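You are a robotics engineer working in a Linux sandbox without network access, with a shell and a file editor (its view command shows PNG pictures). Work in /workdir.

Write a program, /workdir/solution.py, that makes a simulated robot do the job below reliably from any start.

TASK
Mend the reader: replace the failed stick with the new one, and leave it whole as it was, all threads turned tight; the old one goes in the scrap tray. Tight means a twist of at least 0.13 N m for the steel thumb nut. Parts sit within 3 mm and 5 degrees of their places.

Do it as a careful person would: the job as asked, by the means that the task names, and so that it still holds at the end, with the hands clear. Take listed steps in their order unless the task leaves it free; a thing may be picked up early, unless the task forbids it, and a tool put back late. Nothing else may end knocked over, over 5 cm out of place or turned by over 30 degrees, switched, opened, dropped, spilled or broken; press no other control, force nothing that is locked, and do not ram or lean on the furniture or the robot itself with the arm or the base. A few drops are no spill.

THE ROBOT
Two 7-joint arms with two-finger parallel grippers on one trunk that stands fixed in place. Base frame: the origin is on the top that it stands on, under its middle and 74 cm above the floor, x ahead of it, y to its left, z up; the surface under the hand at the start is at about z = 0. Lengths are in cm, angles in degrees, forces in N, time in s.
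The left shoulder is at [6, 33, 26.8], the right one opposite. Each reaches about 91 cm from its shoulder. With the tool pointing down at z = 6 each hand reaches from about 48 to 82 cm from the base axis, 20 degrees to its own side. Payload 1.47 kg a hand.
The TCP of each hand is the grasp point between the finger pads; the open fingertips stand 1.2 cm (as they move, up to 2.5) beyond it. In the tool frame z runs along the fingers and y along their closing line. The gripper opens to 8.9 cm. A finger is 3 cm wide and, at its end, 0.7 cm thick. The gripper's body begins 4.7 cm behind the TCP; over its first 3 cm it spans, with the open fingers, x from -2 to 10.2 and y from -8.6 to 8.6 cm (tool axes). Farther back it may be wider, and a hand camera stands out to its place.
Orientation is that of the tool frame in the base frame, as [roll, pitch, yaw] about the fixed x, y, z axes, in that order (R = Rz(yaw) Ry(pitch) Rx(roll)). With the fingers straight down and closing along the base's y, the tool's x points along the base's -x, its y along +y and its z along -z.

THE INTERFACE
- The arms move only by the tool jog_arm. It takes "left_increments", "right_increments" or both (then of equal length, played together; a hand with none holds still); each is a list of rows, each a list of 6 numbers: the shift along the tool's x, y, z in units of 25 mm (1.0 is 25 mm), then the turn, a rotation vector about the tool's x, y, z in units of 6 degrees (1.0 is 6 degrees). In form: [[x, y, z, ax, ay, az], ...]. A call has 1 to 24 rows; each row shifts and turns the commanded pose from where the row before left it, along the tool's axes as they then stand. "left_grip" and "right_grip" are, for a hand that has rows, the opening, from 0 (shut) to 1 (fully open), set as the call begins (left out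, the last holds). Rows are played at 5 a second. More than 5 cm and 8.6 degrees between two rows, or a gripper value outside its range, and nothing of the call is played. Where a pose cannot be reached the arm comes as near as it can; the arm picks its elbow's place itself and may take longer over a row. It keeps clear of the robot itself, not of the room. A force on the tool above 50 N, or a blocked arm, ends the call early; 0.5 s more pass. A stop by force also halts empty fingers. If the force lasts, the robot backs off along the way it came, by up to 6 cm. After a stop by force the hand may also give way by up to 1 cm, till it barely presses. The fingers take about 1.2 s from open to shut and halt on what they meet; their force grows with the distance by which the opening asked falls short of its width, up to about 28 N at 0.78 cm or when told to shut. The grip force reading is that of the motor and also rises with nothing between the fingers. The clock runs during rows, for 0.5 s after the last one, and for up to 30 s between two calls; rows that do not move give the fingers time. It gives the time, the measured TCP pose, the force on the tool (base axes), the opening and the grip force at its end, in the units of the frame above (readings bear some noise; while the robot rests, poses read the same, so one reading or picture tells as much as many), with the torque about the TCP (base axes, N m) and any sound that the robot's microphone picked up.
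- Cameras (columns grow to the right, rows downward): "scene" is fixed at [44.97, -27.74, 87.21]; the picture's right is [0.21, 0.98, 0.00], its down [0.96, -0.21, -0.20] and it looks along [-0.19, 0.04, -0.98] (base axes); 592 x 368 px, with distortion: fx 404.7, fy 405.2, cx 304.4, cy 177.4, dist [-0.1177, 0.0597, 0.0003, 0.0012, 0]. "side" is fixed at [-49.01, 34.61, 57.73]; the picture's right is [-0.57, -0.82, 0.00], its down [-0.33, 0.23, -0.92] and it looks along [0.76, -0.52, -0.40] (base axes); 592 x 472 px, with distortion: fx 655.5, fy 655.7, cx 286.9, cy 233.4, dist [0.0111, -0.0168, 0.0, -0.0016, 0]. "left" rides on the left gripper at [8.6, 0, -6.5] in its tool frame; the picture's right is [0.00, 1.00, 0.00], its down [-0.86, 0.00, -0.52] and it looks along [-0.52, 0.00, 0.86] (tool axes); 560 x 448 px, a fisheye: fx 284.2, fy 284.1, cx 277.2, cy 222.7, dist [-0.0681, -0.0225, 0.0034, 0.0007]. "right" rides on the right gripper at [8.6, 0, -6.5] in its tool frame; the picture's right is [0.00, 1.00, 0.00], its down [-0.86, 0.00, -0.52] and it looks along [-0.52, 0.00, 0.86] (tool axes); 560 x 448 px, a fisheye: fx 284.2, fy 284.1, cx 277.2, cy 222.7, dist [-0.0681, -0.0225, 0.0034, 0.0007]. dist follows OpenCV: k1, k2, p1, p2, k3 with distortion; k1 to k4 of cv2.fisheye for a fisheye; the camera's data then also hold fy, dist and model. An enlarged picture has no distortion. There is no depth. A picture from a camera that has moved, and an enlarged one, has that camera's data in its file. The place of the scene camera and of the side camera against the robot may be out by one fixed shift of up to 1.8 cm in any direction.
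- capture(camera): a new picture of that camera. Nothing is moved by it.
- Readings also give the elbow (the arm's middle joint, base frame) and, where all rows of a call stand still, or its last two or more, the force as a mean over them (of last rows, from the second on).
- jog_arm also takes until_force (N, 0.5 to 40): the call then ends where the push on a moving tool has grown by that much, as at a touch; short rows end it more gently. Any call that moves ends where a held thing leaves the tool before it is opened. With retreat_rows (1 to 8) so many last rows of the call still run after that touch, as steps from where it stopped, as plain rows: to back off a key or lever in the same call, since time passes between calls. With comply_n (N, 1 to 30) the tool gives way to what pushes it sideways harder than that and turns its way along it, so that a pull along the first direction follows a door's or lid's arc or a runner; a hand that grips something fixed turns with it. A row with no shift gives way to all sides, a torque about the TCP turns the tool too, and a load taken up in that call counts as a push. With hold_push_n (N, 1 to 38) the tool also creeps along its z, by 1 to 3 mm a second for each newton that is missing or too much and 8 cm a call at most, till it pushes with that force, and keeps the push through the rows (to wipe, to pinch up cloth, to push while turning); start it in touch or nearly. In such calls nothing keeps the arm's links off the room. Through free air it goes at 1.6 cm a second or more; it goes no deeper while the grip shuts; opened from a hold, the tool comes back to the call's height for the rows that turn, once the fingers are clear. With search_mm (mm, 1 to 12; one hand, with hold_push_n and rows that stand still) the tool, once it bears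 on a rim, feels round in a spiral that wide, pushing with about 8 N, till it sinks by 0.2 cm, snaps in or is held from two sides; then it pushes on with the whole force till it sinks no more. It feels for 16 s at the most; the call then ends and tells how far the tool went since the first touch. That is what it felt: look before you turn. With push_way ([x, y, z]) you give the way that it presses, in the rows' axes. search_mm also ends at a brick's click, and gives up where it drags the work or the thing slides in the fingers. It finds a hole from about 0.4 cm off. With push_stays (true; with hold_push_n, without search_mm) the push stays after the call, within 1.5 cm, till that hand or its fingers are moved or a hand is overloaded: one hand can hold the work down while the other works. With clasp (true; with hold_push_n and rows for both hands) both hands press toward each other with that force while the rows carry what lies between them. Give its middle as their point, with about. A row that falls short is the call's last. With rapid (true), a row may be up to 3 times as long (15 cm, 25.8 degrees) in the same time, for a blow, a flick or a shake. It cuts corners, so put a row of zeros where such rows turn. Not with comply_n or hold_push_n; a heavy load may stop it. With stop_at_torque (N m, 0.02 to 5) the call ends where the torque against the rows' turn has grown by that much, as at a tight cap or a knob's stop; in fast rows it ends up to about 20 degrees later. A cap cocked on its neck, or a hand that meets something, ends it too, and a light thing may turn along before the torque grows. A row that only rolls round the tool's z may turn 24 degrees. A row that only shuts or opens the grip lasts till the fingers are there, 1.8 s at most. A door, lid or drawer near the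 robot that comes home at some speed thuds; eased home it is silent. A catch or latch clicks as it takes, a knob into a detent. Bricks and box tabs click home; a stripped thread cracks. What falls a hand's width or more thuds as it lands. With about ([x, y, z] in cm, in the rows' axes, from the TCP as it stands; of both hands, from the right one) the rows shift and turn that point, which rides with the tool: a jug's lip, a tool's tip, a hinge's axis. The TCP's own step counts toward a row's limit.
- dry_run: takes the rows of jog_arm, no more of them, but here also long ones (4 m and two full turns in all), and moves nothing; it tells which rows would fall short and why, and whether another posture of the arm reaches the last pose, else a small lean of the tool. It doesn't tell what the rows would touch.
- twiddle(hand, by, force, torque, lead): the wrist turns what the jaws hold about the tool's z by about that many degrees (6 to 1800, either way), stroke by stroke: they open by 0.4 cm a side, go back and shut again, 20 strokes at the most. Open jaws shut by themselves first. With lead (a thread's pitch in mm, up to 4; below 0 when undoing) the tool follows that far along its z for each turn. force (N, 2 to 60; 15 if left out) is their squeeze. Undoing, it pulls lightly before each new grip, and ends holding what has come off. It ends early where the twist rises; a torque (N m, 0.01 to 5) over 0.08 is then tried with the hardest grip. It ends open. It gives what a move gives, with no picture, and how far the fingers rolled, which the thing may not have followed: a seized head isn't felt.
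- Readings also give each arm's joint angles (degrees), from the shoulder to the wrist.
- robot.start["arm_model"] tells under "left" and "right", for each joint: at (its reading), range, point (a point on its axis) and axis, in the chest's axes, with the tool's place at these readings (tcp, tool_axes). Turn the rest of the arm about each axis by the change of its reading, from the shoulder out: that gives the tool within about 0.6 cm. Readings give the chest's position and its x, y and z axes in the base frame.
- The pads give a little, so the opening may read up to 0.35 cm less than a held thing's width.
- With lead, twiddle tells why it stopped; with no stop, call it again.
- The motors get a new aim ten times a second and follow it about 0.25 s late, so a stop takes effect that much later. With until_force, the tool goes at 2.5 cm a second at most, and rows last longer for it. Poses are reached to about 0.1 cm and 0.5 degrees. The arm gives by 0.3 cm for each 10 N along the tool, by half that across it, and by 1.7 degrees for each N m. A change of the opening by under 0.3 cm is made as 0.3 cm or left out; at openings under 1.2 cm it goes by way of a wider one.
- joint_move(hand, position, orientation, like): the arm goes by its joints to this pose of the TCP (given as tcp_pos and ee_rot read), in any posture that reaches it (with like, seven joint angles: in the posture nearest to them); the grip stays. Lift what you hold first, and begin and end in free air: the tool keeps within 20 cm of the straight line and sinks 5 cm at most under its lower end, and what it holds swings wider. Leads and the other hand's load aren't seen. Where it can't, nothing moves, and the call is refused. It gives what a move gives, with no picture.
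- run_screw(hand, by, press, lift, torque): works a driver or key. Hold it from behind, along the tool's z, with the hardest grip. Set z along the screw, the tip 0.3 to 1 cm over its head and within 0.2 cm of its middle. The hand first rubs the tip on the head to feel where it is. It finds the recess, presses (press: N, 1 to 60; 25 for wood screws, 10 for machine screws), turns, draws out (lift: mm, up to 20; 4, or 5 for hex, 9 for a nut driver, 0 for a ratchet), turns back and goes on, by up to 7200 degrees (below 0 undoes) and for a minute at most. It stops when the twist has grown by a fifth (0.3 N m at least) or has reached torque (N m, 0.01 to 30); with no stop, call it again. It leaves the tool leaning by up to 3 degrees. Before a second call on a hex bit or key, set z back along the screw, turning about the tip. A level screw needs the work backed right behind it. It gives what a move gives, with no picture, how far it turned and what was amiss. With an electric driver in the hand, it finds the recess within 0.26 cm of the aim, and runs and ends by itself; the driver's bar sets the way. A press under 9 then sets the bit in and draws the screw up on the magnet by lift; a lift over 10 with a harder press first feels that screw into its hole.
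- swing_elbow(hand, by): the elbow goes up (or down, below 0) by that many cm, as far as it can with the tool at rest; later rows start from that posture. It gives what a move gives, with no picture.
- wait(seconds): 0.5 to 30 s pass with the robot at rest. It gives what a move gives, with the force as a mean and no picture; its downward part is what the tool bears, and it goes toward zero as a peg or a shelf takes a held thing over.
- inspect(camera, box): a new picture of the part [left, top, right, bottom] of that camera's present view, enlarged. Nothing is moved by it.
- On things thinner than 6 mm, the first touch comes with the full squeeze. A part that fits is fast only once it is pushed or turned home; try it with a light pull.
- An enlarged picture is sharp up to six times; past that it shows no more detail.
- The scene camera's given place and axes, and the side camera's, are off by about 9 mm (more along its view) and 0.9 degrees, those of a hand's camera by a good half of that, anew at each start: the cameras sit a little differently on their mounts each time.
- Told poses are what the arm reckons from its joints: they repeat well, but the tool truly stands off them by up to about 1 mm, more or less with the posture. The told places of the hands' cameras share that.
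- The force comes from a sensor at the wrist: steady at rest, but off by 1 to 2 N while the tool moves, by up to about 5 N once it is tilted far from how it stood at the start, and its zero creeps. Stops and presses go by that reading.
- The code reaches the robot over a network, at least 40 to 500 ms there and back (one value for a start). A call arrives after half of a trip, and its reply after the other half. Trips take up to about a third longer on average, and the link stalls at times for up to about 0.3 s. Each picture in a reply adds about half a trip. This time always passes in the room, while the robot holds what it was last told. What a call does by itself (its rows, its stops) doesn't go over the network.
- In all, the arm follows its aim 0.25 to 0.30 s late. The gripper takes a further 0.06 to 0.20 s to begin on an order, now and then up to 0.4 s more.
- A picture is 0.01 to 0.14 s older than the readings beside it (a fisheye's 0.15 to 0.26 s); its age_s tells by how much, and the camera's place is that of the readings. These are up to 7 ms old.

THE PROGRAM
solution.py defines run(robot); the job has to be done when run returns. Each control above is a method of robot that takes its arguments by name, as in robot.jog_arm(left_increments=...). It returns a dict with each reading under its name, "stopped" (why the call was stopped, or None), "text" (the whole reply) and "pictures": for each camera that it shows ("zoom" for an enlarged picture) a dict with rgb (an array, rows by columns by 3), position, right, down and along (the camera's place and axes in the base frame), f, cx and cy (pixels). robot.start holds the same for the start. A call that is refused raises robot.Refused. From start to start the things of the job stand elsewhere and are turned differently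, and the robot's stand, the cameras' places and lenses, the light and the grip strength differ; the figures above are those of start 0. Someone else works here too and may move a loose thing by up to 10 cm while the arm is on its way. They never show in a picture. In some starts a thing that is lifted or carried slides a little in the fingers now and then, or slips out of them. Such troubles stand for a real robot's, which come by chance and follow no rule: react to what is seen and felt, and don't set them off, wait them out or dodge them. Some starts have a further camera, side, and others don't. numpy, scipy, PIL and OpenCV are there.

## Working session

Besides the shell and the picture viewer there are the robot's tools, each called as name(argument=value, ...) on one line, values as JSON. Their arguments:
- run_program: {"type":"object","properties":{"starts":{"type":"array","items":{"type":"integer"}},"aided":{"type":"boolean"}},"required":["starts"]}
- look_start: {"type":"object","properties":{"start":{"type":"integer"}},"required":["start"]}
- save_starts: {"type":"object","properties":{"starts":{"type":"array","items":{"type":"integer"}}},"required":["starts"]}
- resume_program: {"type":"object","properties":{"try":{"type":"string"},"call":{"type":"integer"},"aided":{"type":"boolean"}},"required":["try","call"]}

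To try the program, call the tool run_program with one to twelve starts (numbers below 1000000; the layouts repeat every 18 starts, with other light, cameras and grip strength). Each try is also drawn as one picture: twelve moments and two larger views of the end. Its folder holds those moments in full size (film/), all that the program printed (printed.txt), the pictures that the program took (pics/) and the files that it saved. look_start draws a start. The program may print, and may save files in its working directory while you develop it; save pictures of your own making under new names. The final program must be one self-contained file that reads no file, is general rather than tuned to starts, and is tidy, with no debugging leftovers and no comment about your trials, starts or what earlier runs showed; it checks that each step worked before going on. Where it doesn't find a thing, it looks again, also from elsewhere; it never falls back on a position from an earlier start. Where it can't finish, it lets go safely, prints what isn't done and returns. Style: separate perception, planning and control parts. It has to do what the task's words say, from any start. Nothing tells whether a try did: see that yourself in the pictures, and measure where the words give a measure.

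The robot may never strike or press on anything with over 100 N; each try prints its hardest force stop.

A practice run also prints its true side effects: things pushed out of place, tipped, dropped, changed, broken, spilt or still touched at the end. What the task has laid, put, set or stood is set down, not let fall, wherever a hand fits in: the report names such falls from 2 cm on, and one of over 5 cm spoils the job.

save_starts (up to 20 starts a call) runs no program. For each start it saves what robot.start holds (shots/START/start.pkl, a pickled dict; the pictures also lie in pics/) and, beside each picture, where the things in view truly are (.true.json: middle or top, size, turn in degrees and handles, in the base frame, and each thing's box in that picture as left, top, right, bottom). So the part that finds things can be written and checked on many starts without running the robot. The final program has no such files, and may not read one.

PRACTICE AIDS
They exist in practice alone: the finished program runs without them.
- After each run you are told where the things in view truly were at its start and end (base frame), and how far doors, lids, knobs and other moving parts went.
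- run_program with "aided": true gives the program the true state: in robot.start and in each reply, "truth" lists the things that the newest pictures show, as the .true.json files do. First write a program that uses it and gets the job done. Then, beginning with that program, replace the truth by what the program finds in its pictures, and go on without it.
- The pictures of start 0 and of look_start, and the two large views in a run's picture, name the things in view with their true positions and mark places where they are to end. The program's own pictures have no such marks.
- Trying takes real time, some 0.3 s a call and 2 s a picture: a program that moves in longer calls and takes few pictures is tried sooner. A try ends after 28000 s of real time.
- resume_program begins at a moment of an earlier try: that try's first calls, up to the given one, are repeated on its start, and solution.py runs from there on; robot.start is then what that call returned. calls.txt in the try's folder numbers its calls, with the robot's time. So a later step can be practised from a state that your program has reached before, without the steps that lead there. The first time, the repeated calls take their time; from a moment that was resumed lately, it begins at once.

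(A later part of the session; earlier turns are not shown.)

```bash
cd /workdir; cat src/50_job.py
```

```text
# ======================================================================================
# The job
# ======================================================================================

class Job(Handler):
    SWING = 23.5        # how far the jaws may roll to each side beside the hood
    TIGHT, JUST_TIGHT = 0.22, 0.17      # N m, the second for jaws that slip; the task asks for 0.13 at least
    PLUG_HOLDS, STICK_HOLDS = (36, 38, 40), (25, 32, 36)    # how hard the reader is held down, from try to try

    def __init__(self, robot):
        super().__init__(robot)
        self.seats = dict(SEATS)

    def steps(self):
        first, second = NUTS
        return [("find the reader, the new stick and the tray", self.survey),
                ("undo the first nut", lambda: self.unscrew(first)),
                ("put the first nut aside", lambda: self.transfer(first)),
                ("undo the second nut", lambda: self.unscrew(second)),
                ("put the second nut aside", lambda: self.transfer(second)),
                ("take the hood off", lambda: self.transfer("hood")),
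                ("take the heat sink off", lambda: self.transfer("heat sink")),
                ("look into the reader", self.look_inside),
                ("pull the plug", self.pull_plug),
                ("put the plug aside", lambda: self.transfer("plug")),
                ("draw the old stick from its socket", self.unseat_stick),
                ("put the old stick in the tray", self.scrap_stick),
                ("lay the new stick in", self.lay_stick),
                ("push the new stick home", self.seat_stick),
                ("push the plug in", self.fit_plug),
                ("put the heat sink on", lambda: self.fit_cover("heat sink")),
                ("put the hood on", lambda: self.fit_cover("hood")),
                ("put the first nut on", lambda: self.fit_nut(first)),
                ("tighten the first nut", lambda: self.tighten(first)),
                ("put the second nut on", lambda: self.fit_nut(second)),
                ("tighten the second nut", lambda: self.tighten(second)),
                ("check the work", self.check)]

    def seat(self, name):
        return self.world.pose("reader") @ self.seats[name]

    # ---- finding things

    def survey(self):
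        world = self.world
        for name in SEATS:
            if name != "new stick":
                world.put(name, SEATS[name], "reader")
        self.discover("reader")
        self.map_table()
        for hand in HANDS[::-1]:
            self.calibrate(self.use(hand))
        self.align_overhead()
        self.discover("tray")
        self.discover("new stick")
        self.map_table()

    def look_over(self, name):
        """Looks at a thing from straight above; gives the arm that did."""
        for _ in range(4):
            pose = self.world.pose(name)
            arm = self.hover_over(place_of(pose), 12, yaw_of(pose) + np.arange(0, 360, 45))
            if self.locate(arm, name):
                return arm
        raise Failure(f"the {name} does not stay where it is seen")

    def look_inside(self):
        """Only the open reader shows at which end its socket is."""
        before = self.world.pose("reader")
        self.look_over("reader")
        if apart(before, self.world.pose("reader"))[1] > 90:
            for name in ("heat sink", "hood", *NUTS):
                self.seats[name] = turn(z=180) @ self.seats[name]

    # ---- nuts

    def grab_nut(self, nut, way):
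        """Puts open jaws round a nut, rolled back for a stroke; gives the arm and that pose."""
        for _ in range(3):
            arm, grasp = self.reach_for(nut, swing=self.SWING)
            start = self.seat(nut) @ grasp @ turn(z=-way * self.SWING)
            if self.come_down(arm, start):
                return arm, start
            arm.rise(self.HOVER)
        raise Failure(f"the fingers can't get round the {nut}")

    def stroke(self, arm, way, firm, **options):
        """Shuts the jaws and rolls them through one stroke, a firm one slowly; way 1 tightens and -1 undoes."""
        rows, squeeze = (12, 1.0) if firm else (2, 0.4)
        roll = [0, 0, 0, 0, 0, way * 2 * self.SWING / rows]
        stopped = arm.jog([STILL] + [roll] * rows, NUT_GRASP.width - squeeze, **options)
        if abs(arm.opening - NUT_GRASP.width) > 0.3:
            raise Failure("the nut is not between the fingers")
        return stopped

    def swing_back(self, arm, start):
        roll = np.clip(between(arm.aim, start)[5] / 2, -24, 24)
        arm.jog([STILL] + [[0, 0, 0, 0, 0, roll]] * 2, NUT_GRASP.width + 0.6)

    def unscrew(self, nut):
        arm, start = self.grab_nut(nut, -1)
        for count in range(1, 80):
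            self.stroke(arm, -1, firm=count <= 2)
            if count >= 42 and count % 3 == 0 and self.light_pull(arm) < 1.6:
                arm.grip(NUT_GRASP.opening)
                arm.rise(self.HOVER)
                self.world.put(nut, raised(self.seats[nut], THREAD_LENGTH), "reader")
                return
            self.swing_back(arm, start)
        raise Failure(f"the {nut} does not come off its thread")

    @staticmethod
    def light_pull(arm):
        """Pulls lightly at what the jaws hold and lets it down again; gives the force that it withstood."""
        rest, lift = arm.force, arm.step_along(UP, 0.13)
        arm.jog([lift, lift, STILL, STILL])
        pull = rest[2] - arm.force[2]
        arm.jog([-lift, -lift])
        return pull

    def fit_nut(self, nut):
        place = Place("reader", raised(self.seats[nut], THREAD_LENGTH))
        self.transfer(nut, [place], functools.partial(self.slide_on, depth=STUD_TOP - place.offset[2, 3]),
                      self.SWING)

    def run_down(self, arm, start):
        """Turns a nut until two strokes in a row have ended at the full twist; tells whether they did."""
        stops = 0
        for count in range(70):
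            twist = self.TIGHT if count < 56 else self.JUST_TIGHT
            stopped = self.stroke(arm, 1, firm=stops > 0 or not 0 < count < 40, stop_at_torque=twist)
            stops = stops + 1 if stopped and "torque" in stopped else 0
            if stops == 2:
                return True
            self.swing_back(arm, start)
        return False

    def tighten(self, nut):
        for _ in range(3):
            arm, start = self.grab_nut(nut, 1)
            tight = self.run_down(arm, start)
            arm.grip(NUT_GRASP.opening)
            arm.rise(self.HOVER)
            self.world.put(nut, self.seats[nut], "reader")
            self.locate(arm, nut, self.seat(nut))
            seen = self.refit(arm, nut, (0.5, 0.5, 0, 0, 0, 0))
            if tight and seen and near(nut, self.seat(nut), self.world.pose(nut), 0.25, 4):
                return
        raise Failure(f"the {nut} does not come tight on the hood")

    # ---- covers

    def fit_cover(self, name):
        place = Place("reader", self.seats[name])
        self.transfer(name, [place], functools.partial(self.slide_on, depth=STUD_TOP - place.offset[2, 3]))

    # ---- work with two hands

    def take_places(self, holds, works):
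        """Brings one hand near a hold on the reader and the other near its work on it.

        Gives the holding arm, its tool pose, the working arm and its pose in the reader's frame.
        """
        world = self.world
        for _ in range(4):
            hand, *chosen = self.planner.choose_pair(*[[(world.pose("reader") @ pose, *rest) for pose, *rest in options]
                                                       for options in (holds, works)])
            holder, worker = self.use(hand), self.arms[other_hand(hand)]
            hold, work = holds[chosen[0]], works[chosen[1]]
            if self.stand_by(holder, *hold[:2]):
                tool = world.pose("reader") @ hold[0]
                if self.stand_by(worker, *work[:2]):
                    return holder, tool, worker, work[0]
            self.stand_back(holder, worker)
        raise Failure("the hands do not get to their places at the reader")

    def stand_by(self, arm, pose, opening):
        tool = self.world.pose("reader") @ pose
        arm.grip(opening)
        return self.travel(arm, tool @ shift(z=-5.5), tool) and self.locate(arm, "reader")

    def stand_back(self, holder, worker):
        """Draws the free hands back along their fingers, and sends the holding one away."""
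        for arm in (worker, holder):
            if not arm.at_rest and not arm.load:
                arm.move(arm.pose @ shift(z=-8), pace=1.5)
        self.rest(holder)

    def join_in(self, worker, work, grasp):
        """Grips with the second hand once the first has its hold; tells whether that went well."""
        if not self.locate(worker, "reader", self.world.pose("reader") @ work):
            return False
        tool = self.world.pose("reader") @ work
        return self.come_down(worker, tool, -tool[:3, 2]) and self.close_on(worker, grasp)

    @staticmethod
    def press_down(arm, tool, force):
        """Leans shut fingers on the reader until they bear this force."""
        if arm.feel(raised(tool, 0.7), 6, 0.5):
            return False
        arm.zero_force()
        arm.feel(raised(tool, -0.4), 4, 0.15)
        return arm.is_at(tool, 0.4) and arm.bear(force)

    def pull_plug(self):
        grasp = GRASPS["plug"]
        works = [(SEATS["plug"] @ turn(z=yaw) @ pose, grasp.opening, cost + abs(yaw) / 40)
                 for yaw in (0, -25, 25) for pose, cost in grasps_of("plug")]
        for force in self.PLUG_HOLDS:
            if self.world.parent("plug") != "reader":
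                return
            holder, hold, worker, work = self.take_places(stick_presses(), works)
            to_socket = self.world.pose("reader")[:3, 0]    # a press away from it would unseat the stick
            if self.press_down(holder, hold, force * UP - 3 * to_socket) and self.join_in(worker, work, grasp):
                tool = worker.pose
                if worker.urge(UP, 0.6 * force + 5, 1.2):
                    worker.feel(raised(tool, 1.6), 8, 0.2)
                is_out = worker.push[2] > -3.5 and abs(worker.opening - grasp.width) < 0.25
                worker.ease()
                if is_out:
                    self.attach(worker, "plug", tool)
            holder.ease()
            if not worker.load:
                worker.grip(grasp.opening)
            self.stand_back(holder, worker)
        if self.world.parent("plug") == "reader":
            raise Failure("the plug does not come out")

    def fit_plug(self):
        """Stands the plug in its hole and presses it home; without a click it has to withstand a light pull."""
        places = [Place("reader", raised(SEATS["plug"], PLUG_PROUD) @ turn(z=yaw), abs(yaw) / 40)
                  for yaw in (0, -20, 20)]
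        for _ in range(3):
            self.transfer("plug", places, functools.partial(self.slide_on, depth=PIN_LENGTH - PLUG_PROUD))
            if self.press_plug() or self.plug_holds():
                return self.world.put("plug", SEATS["plug"], "reader")
        raise Failure("the plug does not go home")

    def press_plug(self):
        """Presses on the plug with shut fingers; tells whether it clicked."""
        poses, _, costs = map(np.array, zip(*plug_presses()))
        for _ in range(4):
            hand, index = self.planner.choose_visit(self.world.pose("reader") @ poses, extra=costs)
            arm = self.use(hand)
            if self.stand_by(arm, poses[index], 0.0):
                self.press_down(arm, self.world.pose("reader") @ poses[index], 39 * UP)
                clicked = bool(arm.heard)
                arm.ease()
                arm.rise(self.HOVER)
                return clicked
        return False

    def plug_holds(self):
        arm, grasp = self.reach_for("plug")
        holds = (self.come_down(arm, self.world.pose("plug") @ grasp) and self.close_on(arm, GRASPS["plug"])
                 and self.light_pull(arm) > 2.5)
        arm.grip(GRASPS["plug"].opening)
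        arm.rise(self.HOVER)
        return holds

    def slide_stick(self, name, way, travel, force):
        """Pushes (way 1) or pulls (-1) the stick in the bay while the other hand holds the reader down."""
        works = [(self.world.offset(name) @ shift(-0.1) @ pose, STICK_GRASP.opening, cost)
                 for pose, cost in grasps_of(name)]
        holder, hold, worker, work = self.take_places(plate_presses(), works)
        if self.press_down(holder, hold, force * UP) and self.join_in(worker, work, STICK_GRASP):
            tool, along = worker.pose, way * self.world.pose("reader")[:3, 0]
            if way > 0:
                worker.bear(4 * UP)
            if worker.urge(along, force + 3, travel) and way < 0:
                worker.ease()
                worker.feel(shift(*travel * along) @ tool, 4, 0.1)
            worker.ease()
        worker.grip(STICK_GRASP.opening)
        holder.ease()
        self.stand_back(holder, worker)
        self.measure_stick(worker, name)

    def measure_stick(self, arm, name):
        """How far the stick lies behind its seat."""
        seat = self.seats[name]
        self.world.put(name, seat @ shift(-STICK_TRAVEL / 2), "reader")
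        self.locate(arm, "reader")
        if not self.refit(arm, name, (0.7, 0.15, 0, 0, 0, 1.5)):
            raise Failure(f"the {name} is not in the bay")
        self.locate(arm, "reader")

    def stick_gap(self, name):
        return self.seats[name][0, 3] - self.world.offset(name)[0, 3]

    def unseat_stick(self):
        self.measure_stick(self.look_over("reader"), "old stick")
        for force in self.STICK_HOLDS:
            self.slide_stick("old stick", -1, max(STICK_TRAVEL - self.stick_gap("old stick"), 0.1), force)
            if self.stick_gap("old stick") > STICK_TRAVEL - 0.14:
                return
        raise Failure("the old stick does not leave its socket")

    def seat_stick(self):
        for force in self.STICK_HOLDS:
            self.slide_stick("new stick", 1, self.stick_gap("new stick") + 0.6, force)
            if self.stick_gap("new stick") < 0.12:
                self.world.put("new stick", self.seats["new stick"], "reader")
                return
        raise Failure("the new stick does not go home")

    # ---- sticks

    def scrap_stick(self):
        places = [Place("tray", flat(x, 0, TRAY_FLOOR, yaw) @ shift(0.28), abs(x) / 2)
                  for x in (0, -1.2, 1.2) for yaw in (0, 180)]
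        self.transfer("old stick", places, self.set_down)

    def lay_stick(self):
        place = Place("reader", SEATS["new stick"] @ shift(-STICK_TRAVEL - 0.04))
        self.transfer("new stick", [place], functools.partial(self.slide_on, depth=0.45))

    # ---- the end

    def check(self):
        """A last look at the whole reader; then the hands go away."""
        self.look_over("reader")
        self.clear_view()

    def back_off(self):
        """Takes the strain off the hands and draws them back from their work."""
        for arm in self.arms.values():
            with contextlib.suppress(Failure):
                if not arm.at_rest:
                    arm.ease()
                    if not arm.load and arm.asked_opening < arm.opening - 0.2:
                        arm.grip(arm.opening + 1.1)
        for arm in self.arms.values():
            with contextlib.suppress(Failure):
                if arm.pose[2, 3] < 12:
                    arm.feel(raised(arm.pose, 3) if arm.load else arm.pose @ shift(z=-8), 8, 0.5)

    def attempt(self, step):
        """Does a step, and begins it anew if it fails; the third failure is final."""
        for arm in self.arms.values():
            arm.dead_ends.clear()
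        for _ in range(2):
            try:
                return step()
            except Failure as trouble:
                print(f"Trouble: {trouble}; beginning the step again.")
                self.back_off()
        return step()

    def let_go(self):
        """Sets down what is still held, if need be where the hand is, and takes the hands away."""
        self.back_off()
        for arm in self.arms.values():
            with contextlib.suppress(Failure):
                if arm.load:
                    self.transfer(arm.load)
            with contextlib.suppress(Failure):
                if arm.load:
                    arm.feel(raised(arm.pose, -arm.pose[2, 3]), 4, 0.4)
                    self.release(arm, Place(None, self.world.pose(arm.load)))
        with contextlib.suppress(Failure):
            self.clear_view()


def run(robot):
    job = Job(robot)
    steps = job.steps()
    for index, (label, step) in enumerate(steps):
        try:
            job.attempt(step)
        except Failure as trouble:
            print(f"Could not {label}: {trouble}.")
            job.let_go()
            print("Not done: " + "; ".join(label for label, _ in steps[index:]) + ".")
            return
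    print("The reader is mended.")
```

```bash
cd /workdir; cat src/25_search.py src/27_world.py
```

```text
def ramp(values, low, high):
    return np.clip((values - low) / (high - low), 0, 1)


def likeness(colours, name):
    """How well an array of RGB values, rows by columns by 3, has the named colour."""
    hue, saturation, value = cv2.split(cv2.cvtColor(colours.astype(np.float32) / 255, cv2.COLOR_RGB2HSV))
    if name == "dark":
        return ramp(value, 0.5, 0.35) * ramp(saturation * value, 0.2, 0.12)
    if name == "grey":
        return ramp(saturation, 0.35, 0.2) * ramp(value, 0.1, 0.2)
    middle, spread, least = {"blue": (220, 18, 0.42), "red": (358, 14, 0.3), "copper": (24, 12, 0.26),
                             "green": (140, 28, 0.22), "yellow": (48, 12, 0.3)}[name]
    return ramp(np.abs(wrap(hue - middle)), spread + 8, spread) * ramp(saturation, least - 0.08, least + 0.08)


def colour_match(view, shape, pose, others=()):
    """How well the shape's spots that are in view have their colours, from 0 to 1."""
    solids = [solid.moved(pose) for solid in shape.solids] + list(others)
    scores = {}
    for colour, spots in shape.spots.items():
        points = carry(pose, spots + [0, 0, 0.02])
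        points = points[view.sees(points, solids)]
        if len(points):
            scores[colour] = likeness(view.colours(view.project(points)[None]), colour)[0]
    limits = [0.35 + np.mean(scores.get(colour, 0)) for colour in shape.telltales]
    return min([np.concatenate(list(scores.values())).mean() if scores else 0.4] + limits)


class Grid:
    """A lattice of places on a level plane; rows run along y and columns along x."""

    def __init__(self, low, high, step):
        self.low, self.step = np.array(low[:2], float), step
        self.xs, self.ys = (np.arange(low[k], high[k], step) for k in (0, 1))
        self.shape = len(self.ys), len(self.xs)

    def points(self, z=0.0):
        x, y = np.meshgrid(self.xs, self.ys)
        return np.dstack([x, y, np.full(x.shape, z)])

    def cells(self, points):
        return (points[..., :2] - self.low) / self.step

    def read(self, values, points):
        cells = np.rint(self.cells(points)).astype(int)
        return values[np.clip(cells[..., 1], 0, self.shape[0] - 1), np.clip(cells[..., 0], 0, self.shape[1] - 1)]

    def fill(self, values, points, value):
        """Sets the cells under the points' convex hull."""
        hull = cv2.convexHull(np.rint(16 * self.cells(points)).astype(np.int32))
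        cv2.fillConvexPoly(values, hull, float(value), shift=4)

    def disc(self, radius):
        size = 2 * int(round(radius / self.step)) + 1
        return cv2.getStructuringElement(cv2.MORPH_ELLIPSE, (size, size))

    def grown(self, values, radius):
        return cv2.dilate(values.astype(np.float32), self.disc(radius))

    def closed(self, mask, radius):
        return cv2.morphologyEx(mask.astype(np.uint8), cv2.MORPH_CLOSE, self.disc(radius),
                                borderType=cv2.BORDER_REPLICATE) > 0

    def picture(self, view, z):
        """The view's colours on the plane at this height, and where the view shows that plane."""
        points = self.points(z)
        seen = view.sees(points.reshape(-1, 3)).reshape(self.shape)
        return view.colours(view.project(points)), seen


Sighting = collections.namedtuple("Sighting", "rating pose")


def best_first(sightings):
    return sorted(sightings, key=lambda sighting: -sighting.rating)


def best_of(sightings):
    return best_first(sightings)[0]


def imprint(view, shape, pose, face):
    """A shape as the view casts it on the plane at height face: its edges (place, angle) and spots (colour, place)."""
    def cast(points):
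        return (view.eye + (points - view.eye) * (face - view.eye[2]) / (points[:, 2:] - view.eye[2]))[:, :2]

    def shown(points):
        hidden = [solid.hides(points, carry(inverse(pose), view.eye)) for solid in shape.solids]
        return (np.abs(carry(pose, points)[:, 2] - face) < 0.7) & ~np.any(hidden, 0)

    points, tangents, _ = shape.edges_for(carry(inverse(pose), view.eye))
    chosen = np.flatnonzero(shown(points))
    chosen = chosen[np.linspace(0, len(chosen) - 1, min(len(chosen), 70)).astype(int)]
    places = cast(carry(pose, points[chosen]))
    along = cast(carry(pose, points[chosen] + 0.01 * tangents[chosen])) - places
    spots = [(colour, place) for colour, spots in shape.spots.items()
             for place in cast(carry(pose, spots[shown(spots + [0, 0, 0.02])]))]
    return list(zip(places, np.arctan2(along[:, 0], -along[:, 1]))), spots


def search(view, shape, middle, reach, rest=UPRIGHT):
    """The three likeliest sightings of a shape within reach, which rests like this but for its place and yaw."""
    step = 0.1 if shape.radius < 2 else 0.2 if shape.radius < 6 else 0.3
    margin, middle = int((shape.radius + 2) / step), np.array(middle[:2])
    grid = Grid(middle - reach - margin * step, middle + reach + margin * step, step)
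    face = carry(rest, [(0, 0, 0), (0, 0, shape.face)])[:, 2].max()
    colours, seen = grid.picture(view, face)
    dx, dy = (cv2.Sobel(colours, cv2.CV_32F, *order, scale=1 / 8) for order in ((1, 0), (0, 1)))
    energy = (dx * dx + dy * dy).mean(2) + 1e-6
    gain = seen / energy * np.sqrt(energy) / (np.sqrt(energy) + 4)
    doubled = [cv2.GaussianBlur((gain * part.mean(2)).astype(np.float32), (0, 0), 0.8)
               for part in (dx * dx - dy * dy, 2 * dx * dy)]
    tints = {name: (likeness(colours, name) * seen).astype(np.float32) for name in shape.spots}
    rows, columns = grid.shape[0] - 2 * margin, grid.shape[1] - 2 * margin

    def window(values, place):
        column, row = np.clip(np.rint((place - middle) / step).astype(int), -margin, margin) + margin
        return values[row:row + rows, column:column + columns]

    best, best_yaw = np.full((rows, columns), -9.0), np.zeros((rows, columns))
    repeat = max(shape.repeat, 1) if abs(rest[2, 2]) > 0.5 else 360
    for yaw in np.arange(0, repeat, 4 if shape.radius > 6 else 8 if shape.radius > 2 else 15):
        edges, spots = imprint(view, shape, flat(*middle, 0, yaw) @ rest, face)
        score = np.zeros((rows, columns), np.float32)
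        for place, angle in edges:
            score += window(doubled[0], place) * np.float32(np.cos(2 * angle) / len(edges))
            score += window(doubled[1], place) * np.float32(np.sin(2 * angle) / len(edges))
        for name, place in spots:
            score += window(tints[name], place) * np.float32(0.6 / len(spots))
        best_yaw[score > best] = yaw
        best = np.maximum(best, score)
    sightings = []
    for _ in range(3):
        row, column = np.unravel_index(best.argmax(), best.shape)
        pose = flat(grid.xs[column + margin], grid.ys[row + margin], 0, best_yaw[row, column])
        sightings.append(Sighting(best[row, column], pose @ rest))
        cv2.circle(best, (int(column), int(row)), int(2 / step), -9.0, -1)
    return sightings


def search_fallen(view, name, middle, reach, height_at, count):
    """The likeliest poses of a part that lies anyhow, on the table or on other things; so many for each rest."""
    shape, poses = FALLEN_SHAPES[name], []
    for rest in RESTS[name]:
        sightings = [sighting for level in (0, 1.2, 2.2, 3.2, 5)
                     for sighting in search(view, shape, middle, reach, raised(rest, level))
                     if level < height_at(place_of(sighting.pose)) + 0.7 and sighting.rating > 0.3]
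        poses += distinct(view, shape, [sighting.pose for sighting in best_first(sightings)])[:count]
    return poses


def distinct(view, shape, poses):
    """Of the poses that the view shows on one spot, the first."""
    rays = [unit(carry(pose, (0, 0, shape.face / 2)) - view.eye) for pose in poses]
    kept = []
    for index, ray in enumerate(rays):
        if all(np.linalg.norm(ray - rays[other]) > 0.045 for other in kept):
            kept.append(index)
    return [poses[index] for index in kept]


def rated(view, shape, guess, spans, slack, others):
    """Fits a shape near a guess; gives its rating, from 0 to 1, and its pose."""
    fit = fit_shape([view], shape, guess, spans, slack, others)
    colour = colour_match(view, shape, fit.pose, others)
    return Sighting(fit.found * ramp(colour, 0.1, 0.7) * min(1, fit.seen / 0.08), fit.pose)


def best_fit(view, shape, guess, spans, slack, others):
    """The same, tried also where the shape's echoes may have led the fit astray."""
    slack, fine = np.maximum(spans, slack), np.minimum(spans, (0.15, 0.1, 0.15, 1.5, 1.5, 1))
    first = rated(view, shape, guess, spans, slack, others)
    return best_of([first] + [rated(view, shape, first.pose @ shift(x), fine, slack, others) for x in shape.echoes])


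def end_for_end(shape, pose):
    return pose @ shift(shape.points[:, 0].min() + shape.points[:, 0].max()) @ turn(z=180)


def identify(view, shape, guess, others=(), slack=(0, 0, 0, 0, 0, 0)):
    """Fits a shape at a rough pose, and the other way round if that is clearly better."""
    spans = (0.8, 0.8, 0, 0, 0, 5 if shape.repeat else 0)
    sighting = best_fit(view, shape, guess, spans, slack, others)
    if shape.repeat == 360:
        reverse = best_fit(view, shape, end_for_end(shape, guess), spans, slack, others)
        if reverse.rating > 1.1 * sighting.rating:
            return reverse
    return sighting


def resting(shape, pose, others):
    """How likely a shape can rest at this pose, from 0 to 1: neither in the table nor in the air."""
    points = carry(pose, np.vstack([shape.points, shape.corners()]))
    gap = np.min([points[:, 2]] + [solid.distance(points) for solid in others])
    return ramp(points[:, 2].min(), -1.0, -0.4) * (1 - 0.2 * ramp(gap, 0.5, 1.5))


def fit_freely(views, shape, guess, random):
    """Fits a shape in all six steps, by drawing poses about the best so far."""
    pose, ray = guess, np.r_[unit(place_of(guess) - views[0].eye) @ guess[:3, :3], 0, 0, 0]
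    spread = np.diag(np.square([0.25 + 0.06 * shape.radius, 0.3, 0.3, 10, 10, 6])) + np.outer(ray, ray)
    for _ in range(10):
        steps = random.multivariate_normal(np.zeros(6), spread, 4000)
        reach = 2 * np.hypot(steps[:, :3].std(0).max(), np.radians(steps[:, 3:].std(0).max()) * shape.radius)
        scores = edge_scores(outlines_near(views, shape, pose, reach), pose, steps, 0.25)
        elite = steps[np.argsort(-scores)[:60]]
        pose, spread = nudge(pose, elite.mean(0)), 1.3 * np.cov(elite.T)
    return fit_shape(views, shape, pose, np.zeros(6), (0.2, 0.2, 0.2, 3, 3, 3)).pose


def fit_fallen(views, shape, guess, others, random):
    """The best of several fits of a part that lies anyhow, each rated by the worst view."""
    def sighting(start):
        pose, slack = fit_freely(views, shape, start, random), (0.05, 0.05, 0.05, 0.5, 0.5, 0.5)
        rating = min(rated(view, shape, pose, np.zeros(6), slack, others).rating for view in views)
        return Sighting(rating * resting(shape, pose, others), pose)

    best = best_of([sighting(guess) for _ in range(3)])
    if shape.repeat == 360:
        best = best_of([best] + [sighting(end_for_end(shape, best.pose) @ shift(x)) for x in (0, 0.3, -0.3)])
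    return best


def near(name, first, second, distance, angle):
    """Whether two poses of a part are alike, but for turns that don't show."""
    change = inverse(first) @ second
    repeat = SHAPES[name].repeat
    spin = abs(wrap(yaw_of(change) * 360 / repeat)) * repeat / 360 if repeat else 0
    return np.linalg.norm(place_of(change)) < distance and max(lean_of(change), spin) < angle


def around(pose, x, y, top):
    """The corners of a box that stands about a pose."""
    return carry(pose, list(itertools.product((-x, x), (-y, y), (0, top))))


def frame_of(shape, pose, margin):
    """Points that frame a shape with a margin."""
    corners = carry(pose, shape.corners())
    return np.vstack([corners + [x, y, 0] for x, y in polygon(0, 0, margin, 8)])


Place = collections.namedtuple("Place", "parent offset cost", defaults=[0.0])    # where a part may be put


class World:
    """Where everything is.  Each thing stands on the table or rides on another thing or a hand."""

    def __init__(self):
        self.places = {}

    def put(self, name, pose, parent=None):
        """Notes a thing's pose, given in its parent's frame if it has one."""
        self.places[name] = parent, pose

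    def move(self, name, pose):
        """Notes a thing's pose in the base frame; it keeps its parent."""
        parent = self.parent(name)
        self.put(name, pose if parent is None else inverse(self.pose(parent)) @ pose, parent)

    def at(self, place):
        parent, offset = place[:2]
        return offset if parent is None else self.pose(parent) @ offset

    def pose(self, name):
        return self.at(self.places[name])

    def knows(self, name):
        return name in self.places and (self.parent(name) is None or self.knows(self.parent(name)))

    def parent(self, name):
        return self.places[name][0]

    def offset(self, name):
        return self.places[name][1]

    def riders(self, name):
        return [rider for rider, (parent, _) in self.places.items() if parent == name]

    def root(self, name):
        parent = self.parent(name)
        return name if parent is None else self.root(parent)

    def things(self, without=()):
        return [name for name in self.places if name in SHAPES and name not in without and self.knows(name)]

    def shape(self, name):
        """A thing's shape together with all that rides on it."""
        whole = copy.deepcopy(SHAPES[name])
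        for rider in self.riders(name):
            whole.add(SHAPES[rider], self.offset(rider))
        return whole

    def solids(self, without=()):
        return [solid.moved(self.pose(name)) for name in self.things(without) for solid in SHAPES[name].solids]


class Floor:
    """A map of the table from above: where it is bare and how high the other things may stand."""

    SLOPE, UNSEEN_THINGS, LOW_THINGS, TALL_THINGS = 2.6, 5.5, 11.5, 27.0

    def __init__(self):
        self.grid = Grid((-12, -85), (80, 60), 0.4)
        self.forget()

    def forget(self):
        self.known = np.zeros(self.grid.shape, bool)
        self.clutter = np.zeros(self.grid.shape, bool)
        self.heights = np.full(self.grid.shape, self.UNSEEN_THINGS, np.float32)

    def update(self, view, world):
        """Takes in what an overhead view shows of the table between the known things."""
        grid = self.grid
        colours, shown = grid.picture(view, 0.0)
        hidden = np.zeros(grid.shape, np.uint8)
        for name in world.things():
            corners = carry(world.pose(name), SHAPES[name].corners())
            cast = view.eye + (corners - view.eye) * view.eye[2] / (view.eye[2] - corners[:, 2:])
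            grid.fill(hidden, np.vstack([corners, cast]), 1)
        seen = shown & (grid.grown(hidden, 1.6) == 0)
        near = seen & (np.linalg.norm(grid.points() - place_of(world.pose("reader")), axis=2) < 22)
        if near.sum() < 500:
            return
        marked, bright = self.marks(colours, near)
        filled = grid.closed(marked & seen, 8) & bright & seen      # blank paper between printed marks
        closed = grid.closed(marked & seen | filled, 2.8)
        self.clutter[seen] = closed[seen]
        self.known |= seen
        paper = cv2.GaussianBlur(filled.astype(np.float32), (0, 0), 3.5 / grid.step) > 0.5
        limit = np.where(grid.grown(paper, 4) > 0, self.TALL_THINGS, self.LOW_THINGS)
        heights = np.minimum(self.clutter * (1.5 + self.SLOPE * self.depth(self.clutter)), limit)
        self.heights[shown] = heights[shown]

    def marks(self, colours, near):
        """Which cells look like neither table nor mat, and which are bright."""
        logs = np.log(colours + 12)
        warmth, greenness = logs[..., 0] - logs[..., 2], logs[..., 1] - logs[..., [0, 2]].mean(2)
        warmth = warmth - np.percentile(warmth[near], 55)
        greenness = greenness - np.median(greenness[near])
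        light = logs.mean(2) - np.percentile(logs.mean(2)[near], 35)
        strokes = cv2.morphologyEx(light.astype(np.float32), cv2.MORPH_BLACKHAT, self.grid.disc(1.2))
        marked = (warmth > 0.2) | (warmth < -0.62) | (np.abs(greenness) > 0.12) | (light < -0.8) | (strokes > 0.17)
        return marked, (light > 0.1) & (np.abs(warmth) < 0.2)

    def least_known(self, middle):
        """Places about the middle, those first near which the most is unseen."""
        places = Grid(middle - 30, middle + 31, 15).points().reshape(-1, 3)
        distances = np.linalg.norm(places - middle, axis=1)
        unseen = self.grid.read(cv2.blur((~self.known).astype(np.float32), (45, 45)), places)
        return [places[k] for k in np.argsort(distances / 60 - np.sqrt(np.maximum(unseen, 0))) if distances[k] < 35]

    def block(self, points):
        """Notes that something stands under these points."""
        layer = np.zeros(self.grid.shape, np.float32)
        self.grid.fill(layer, points, 1)
        self.clutter |= layer > 0

    def depth(self, mask):
        """How far each cell lies inside the mask."""
        return self.grid.step * cv2.distanceTransform(mask.astype(np.uint8), cv2.DIST_L2, 5)

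    def terrain(self, world, without=()):
        """The height of all that stands on the table."""
        heights = self.heights.copy()
        for name in world.things(without):
            if world.root(name) not in HANDS:
                corners, layer = carry(world.pose(name), SHAPES[name].corners()), np.zeros_like(heights)
                self.grid.fill(layer, corners, corners[:, 2].max())
                heights = np.maximum(heights, layer)
        return heights
```

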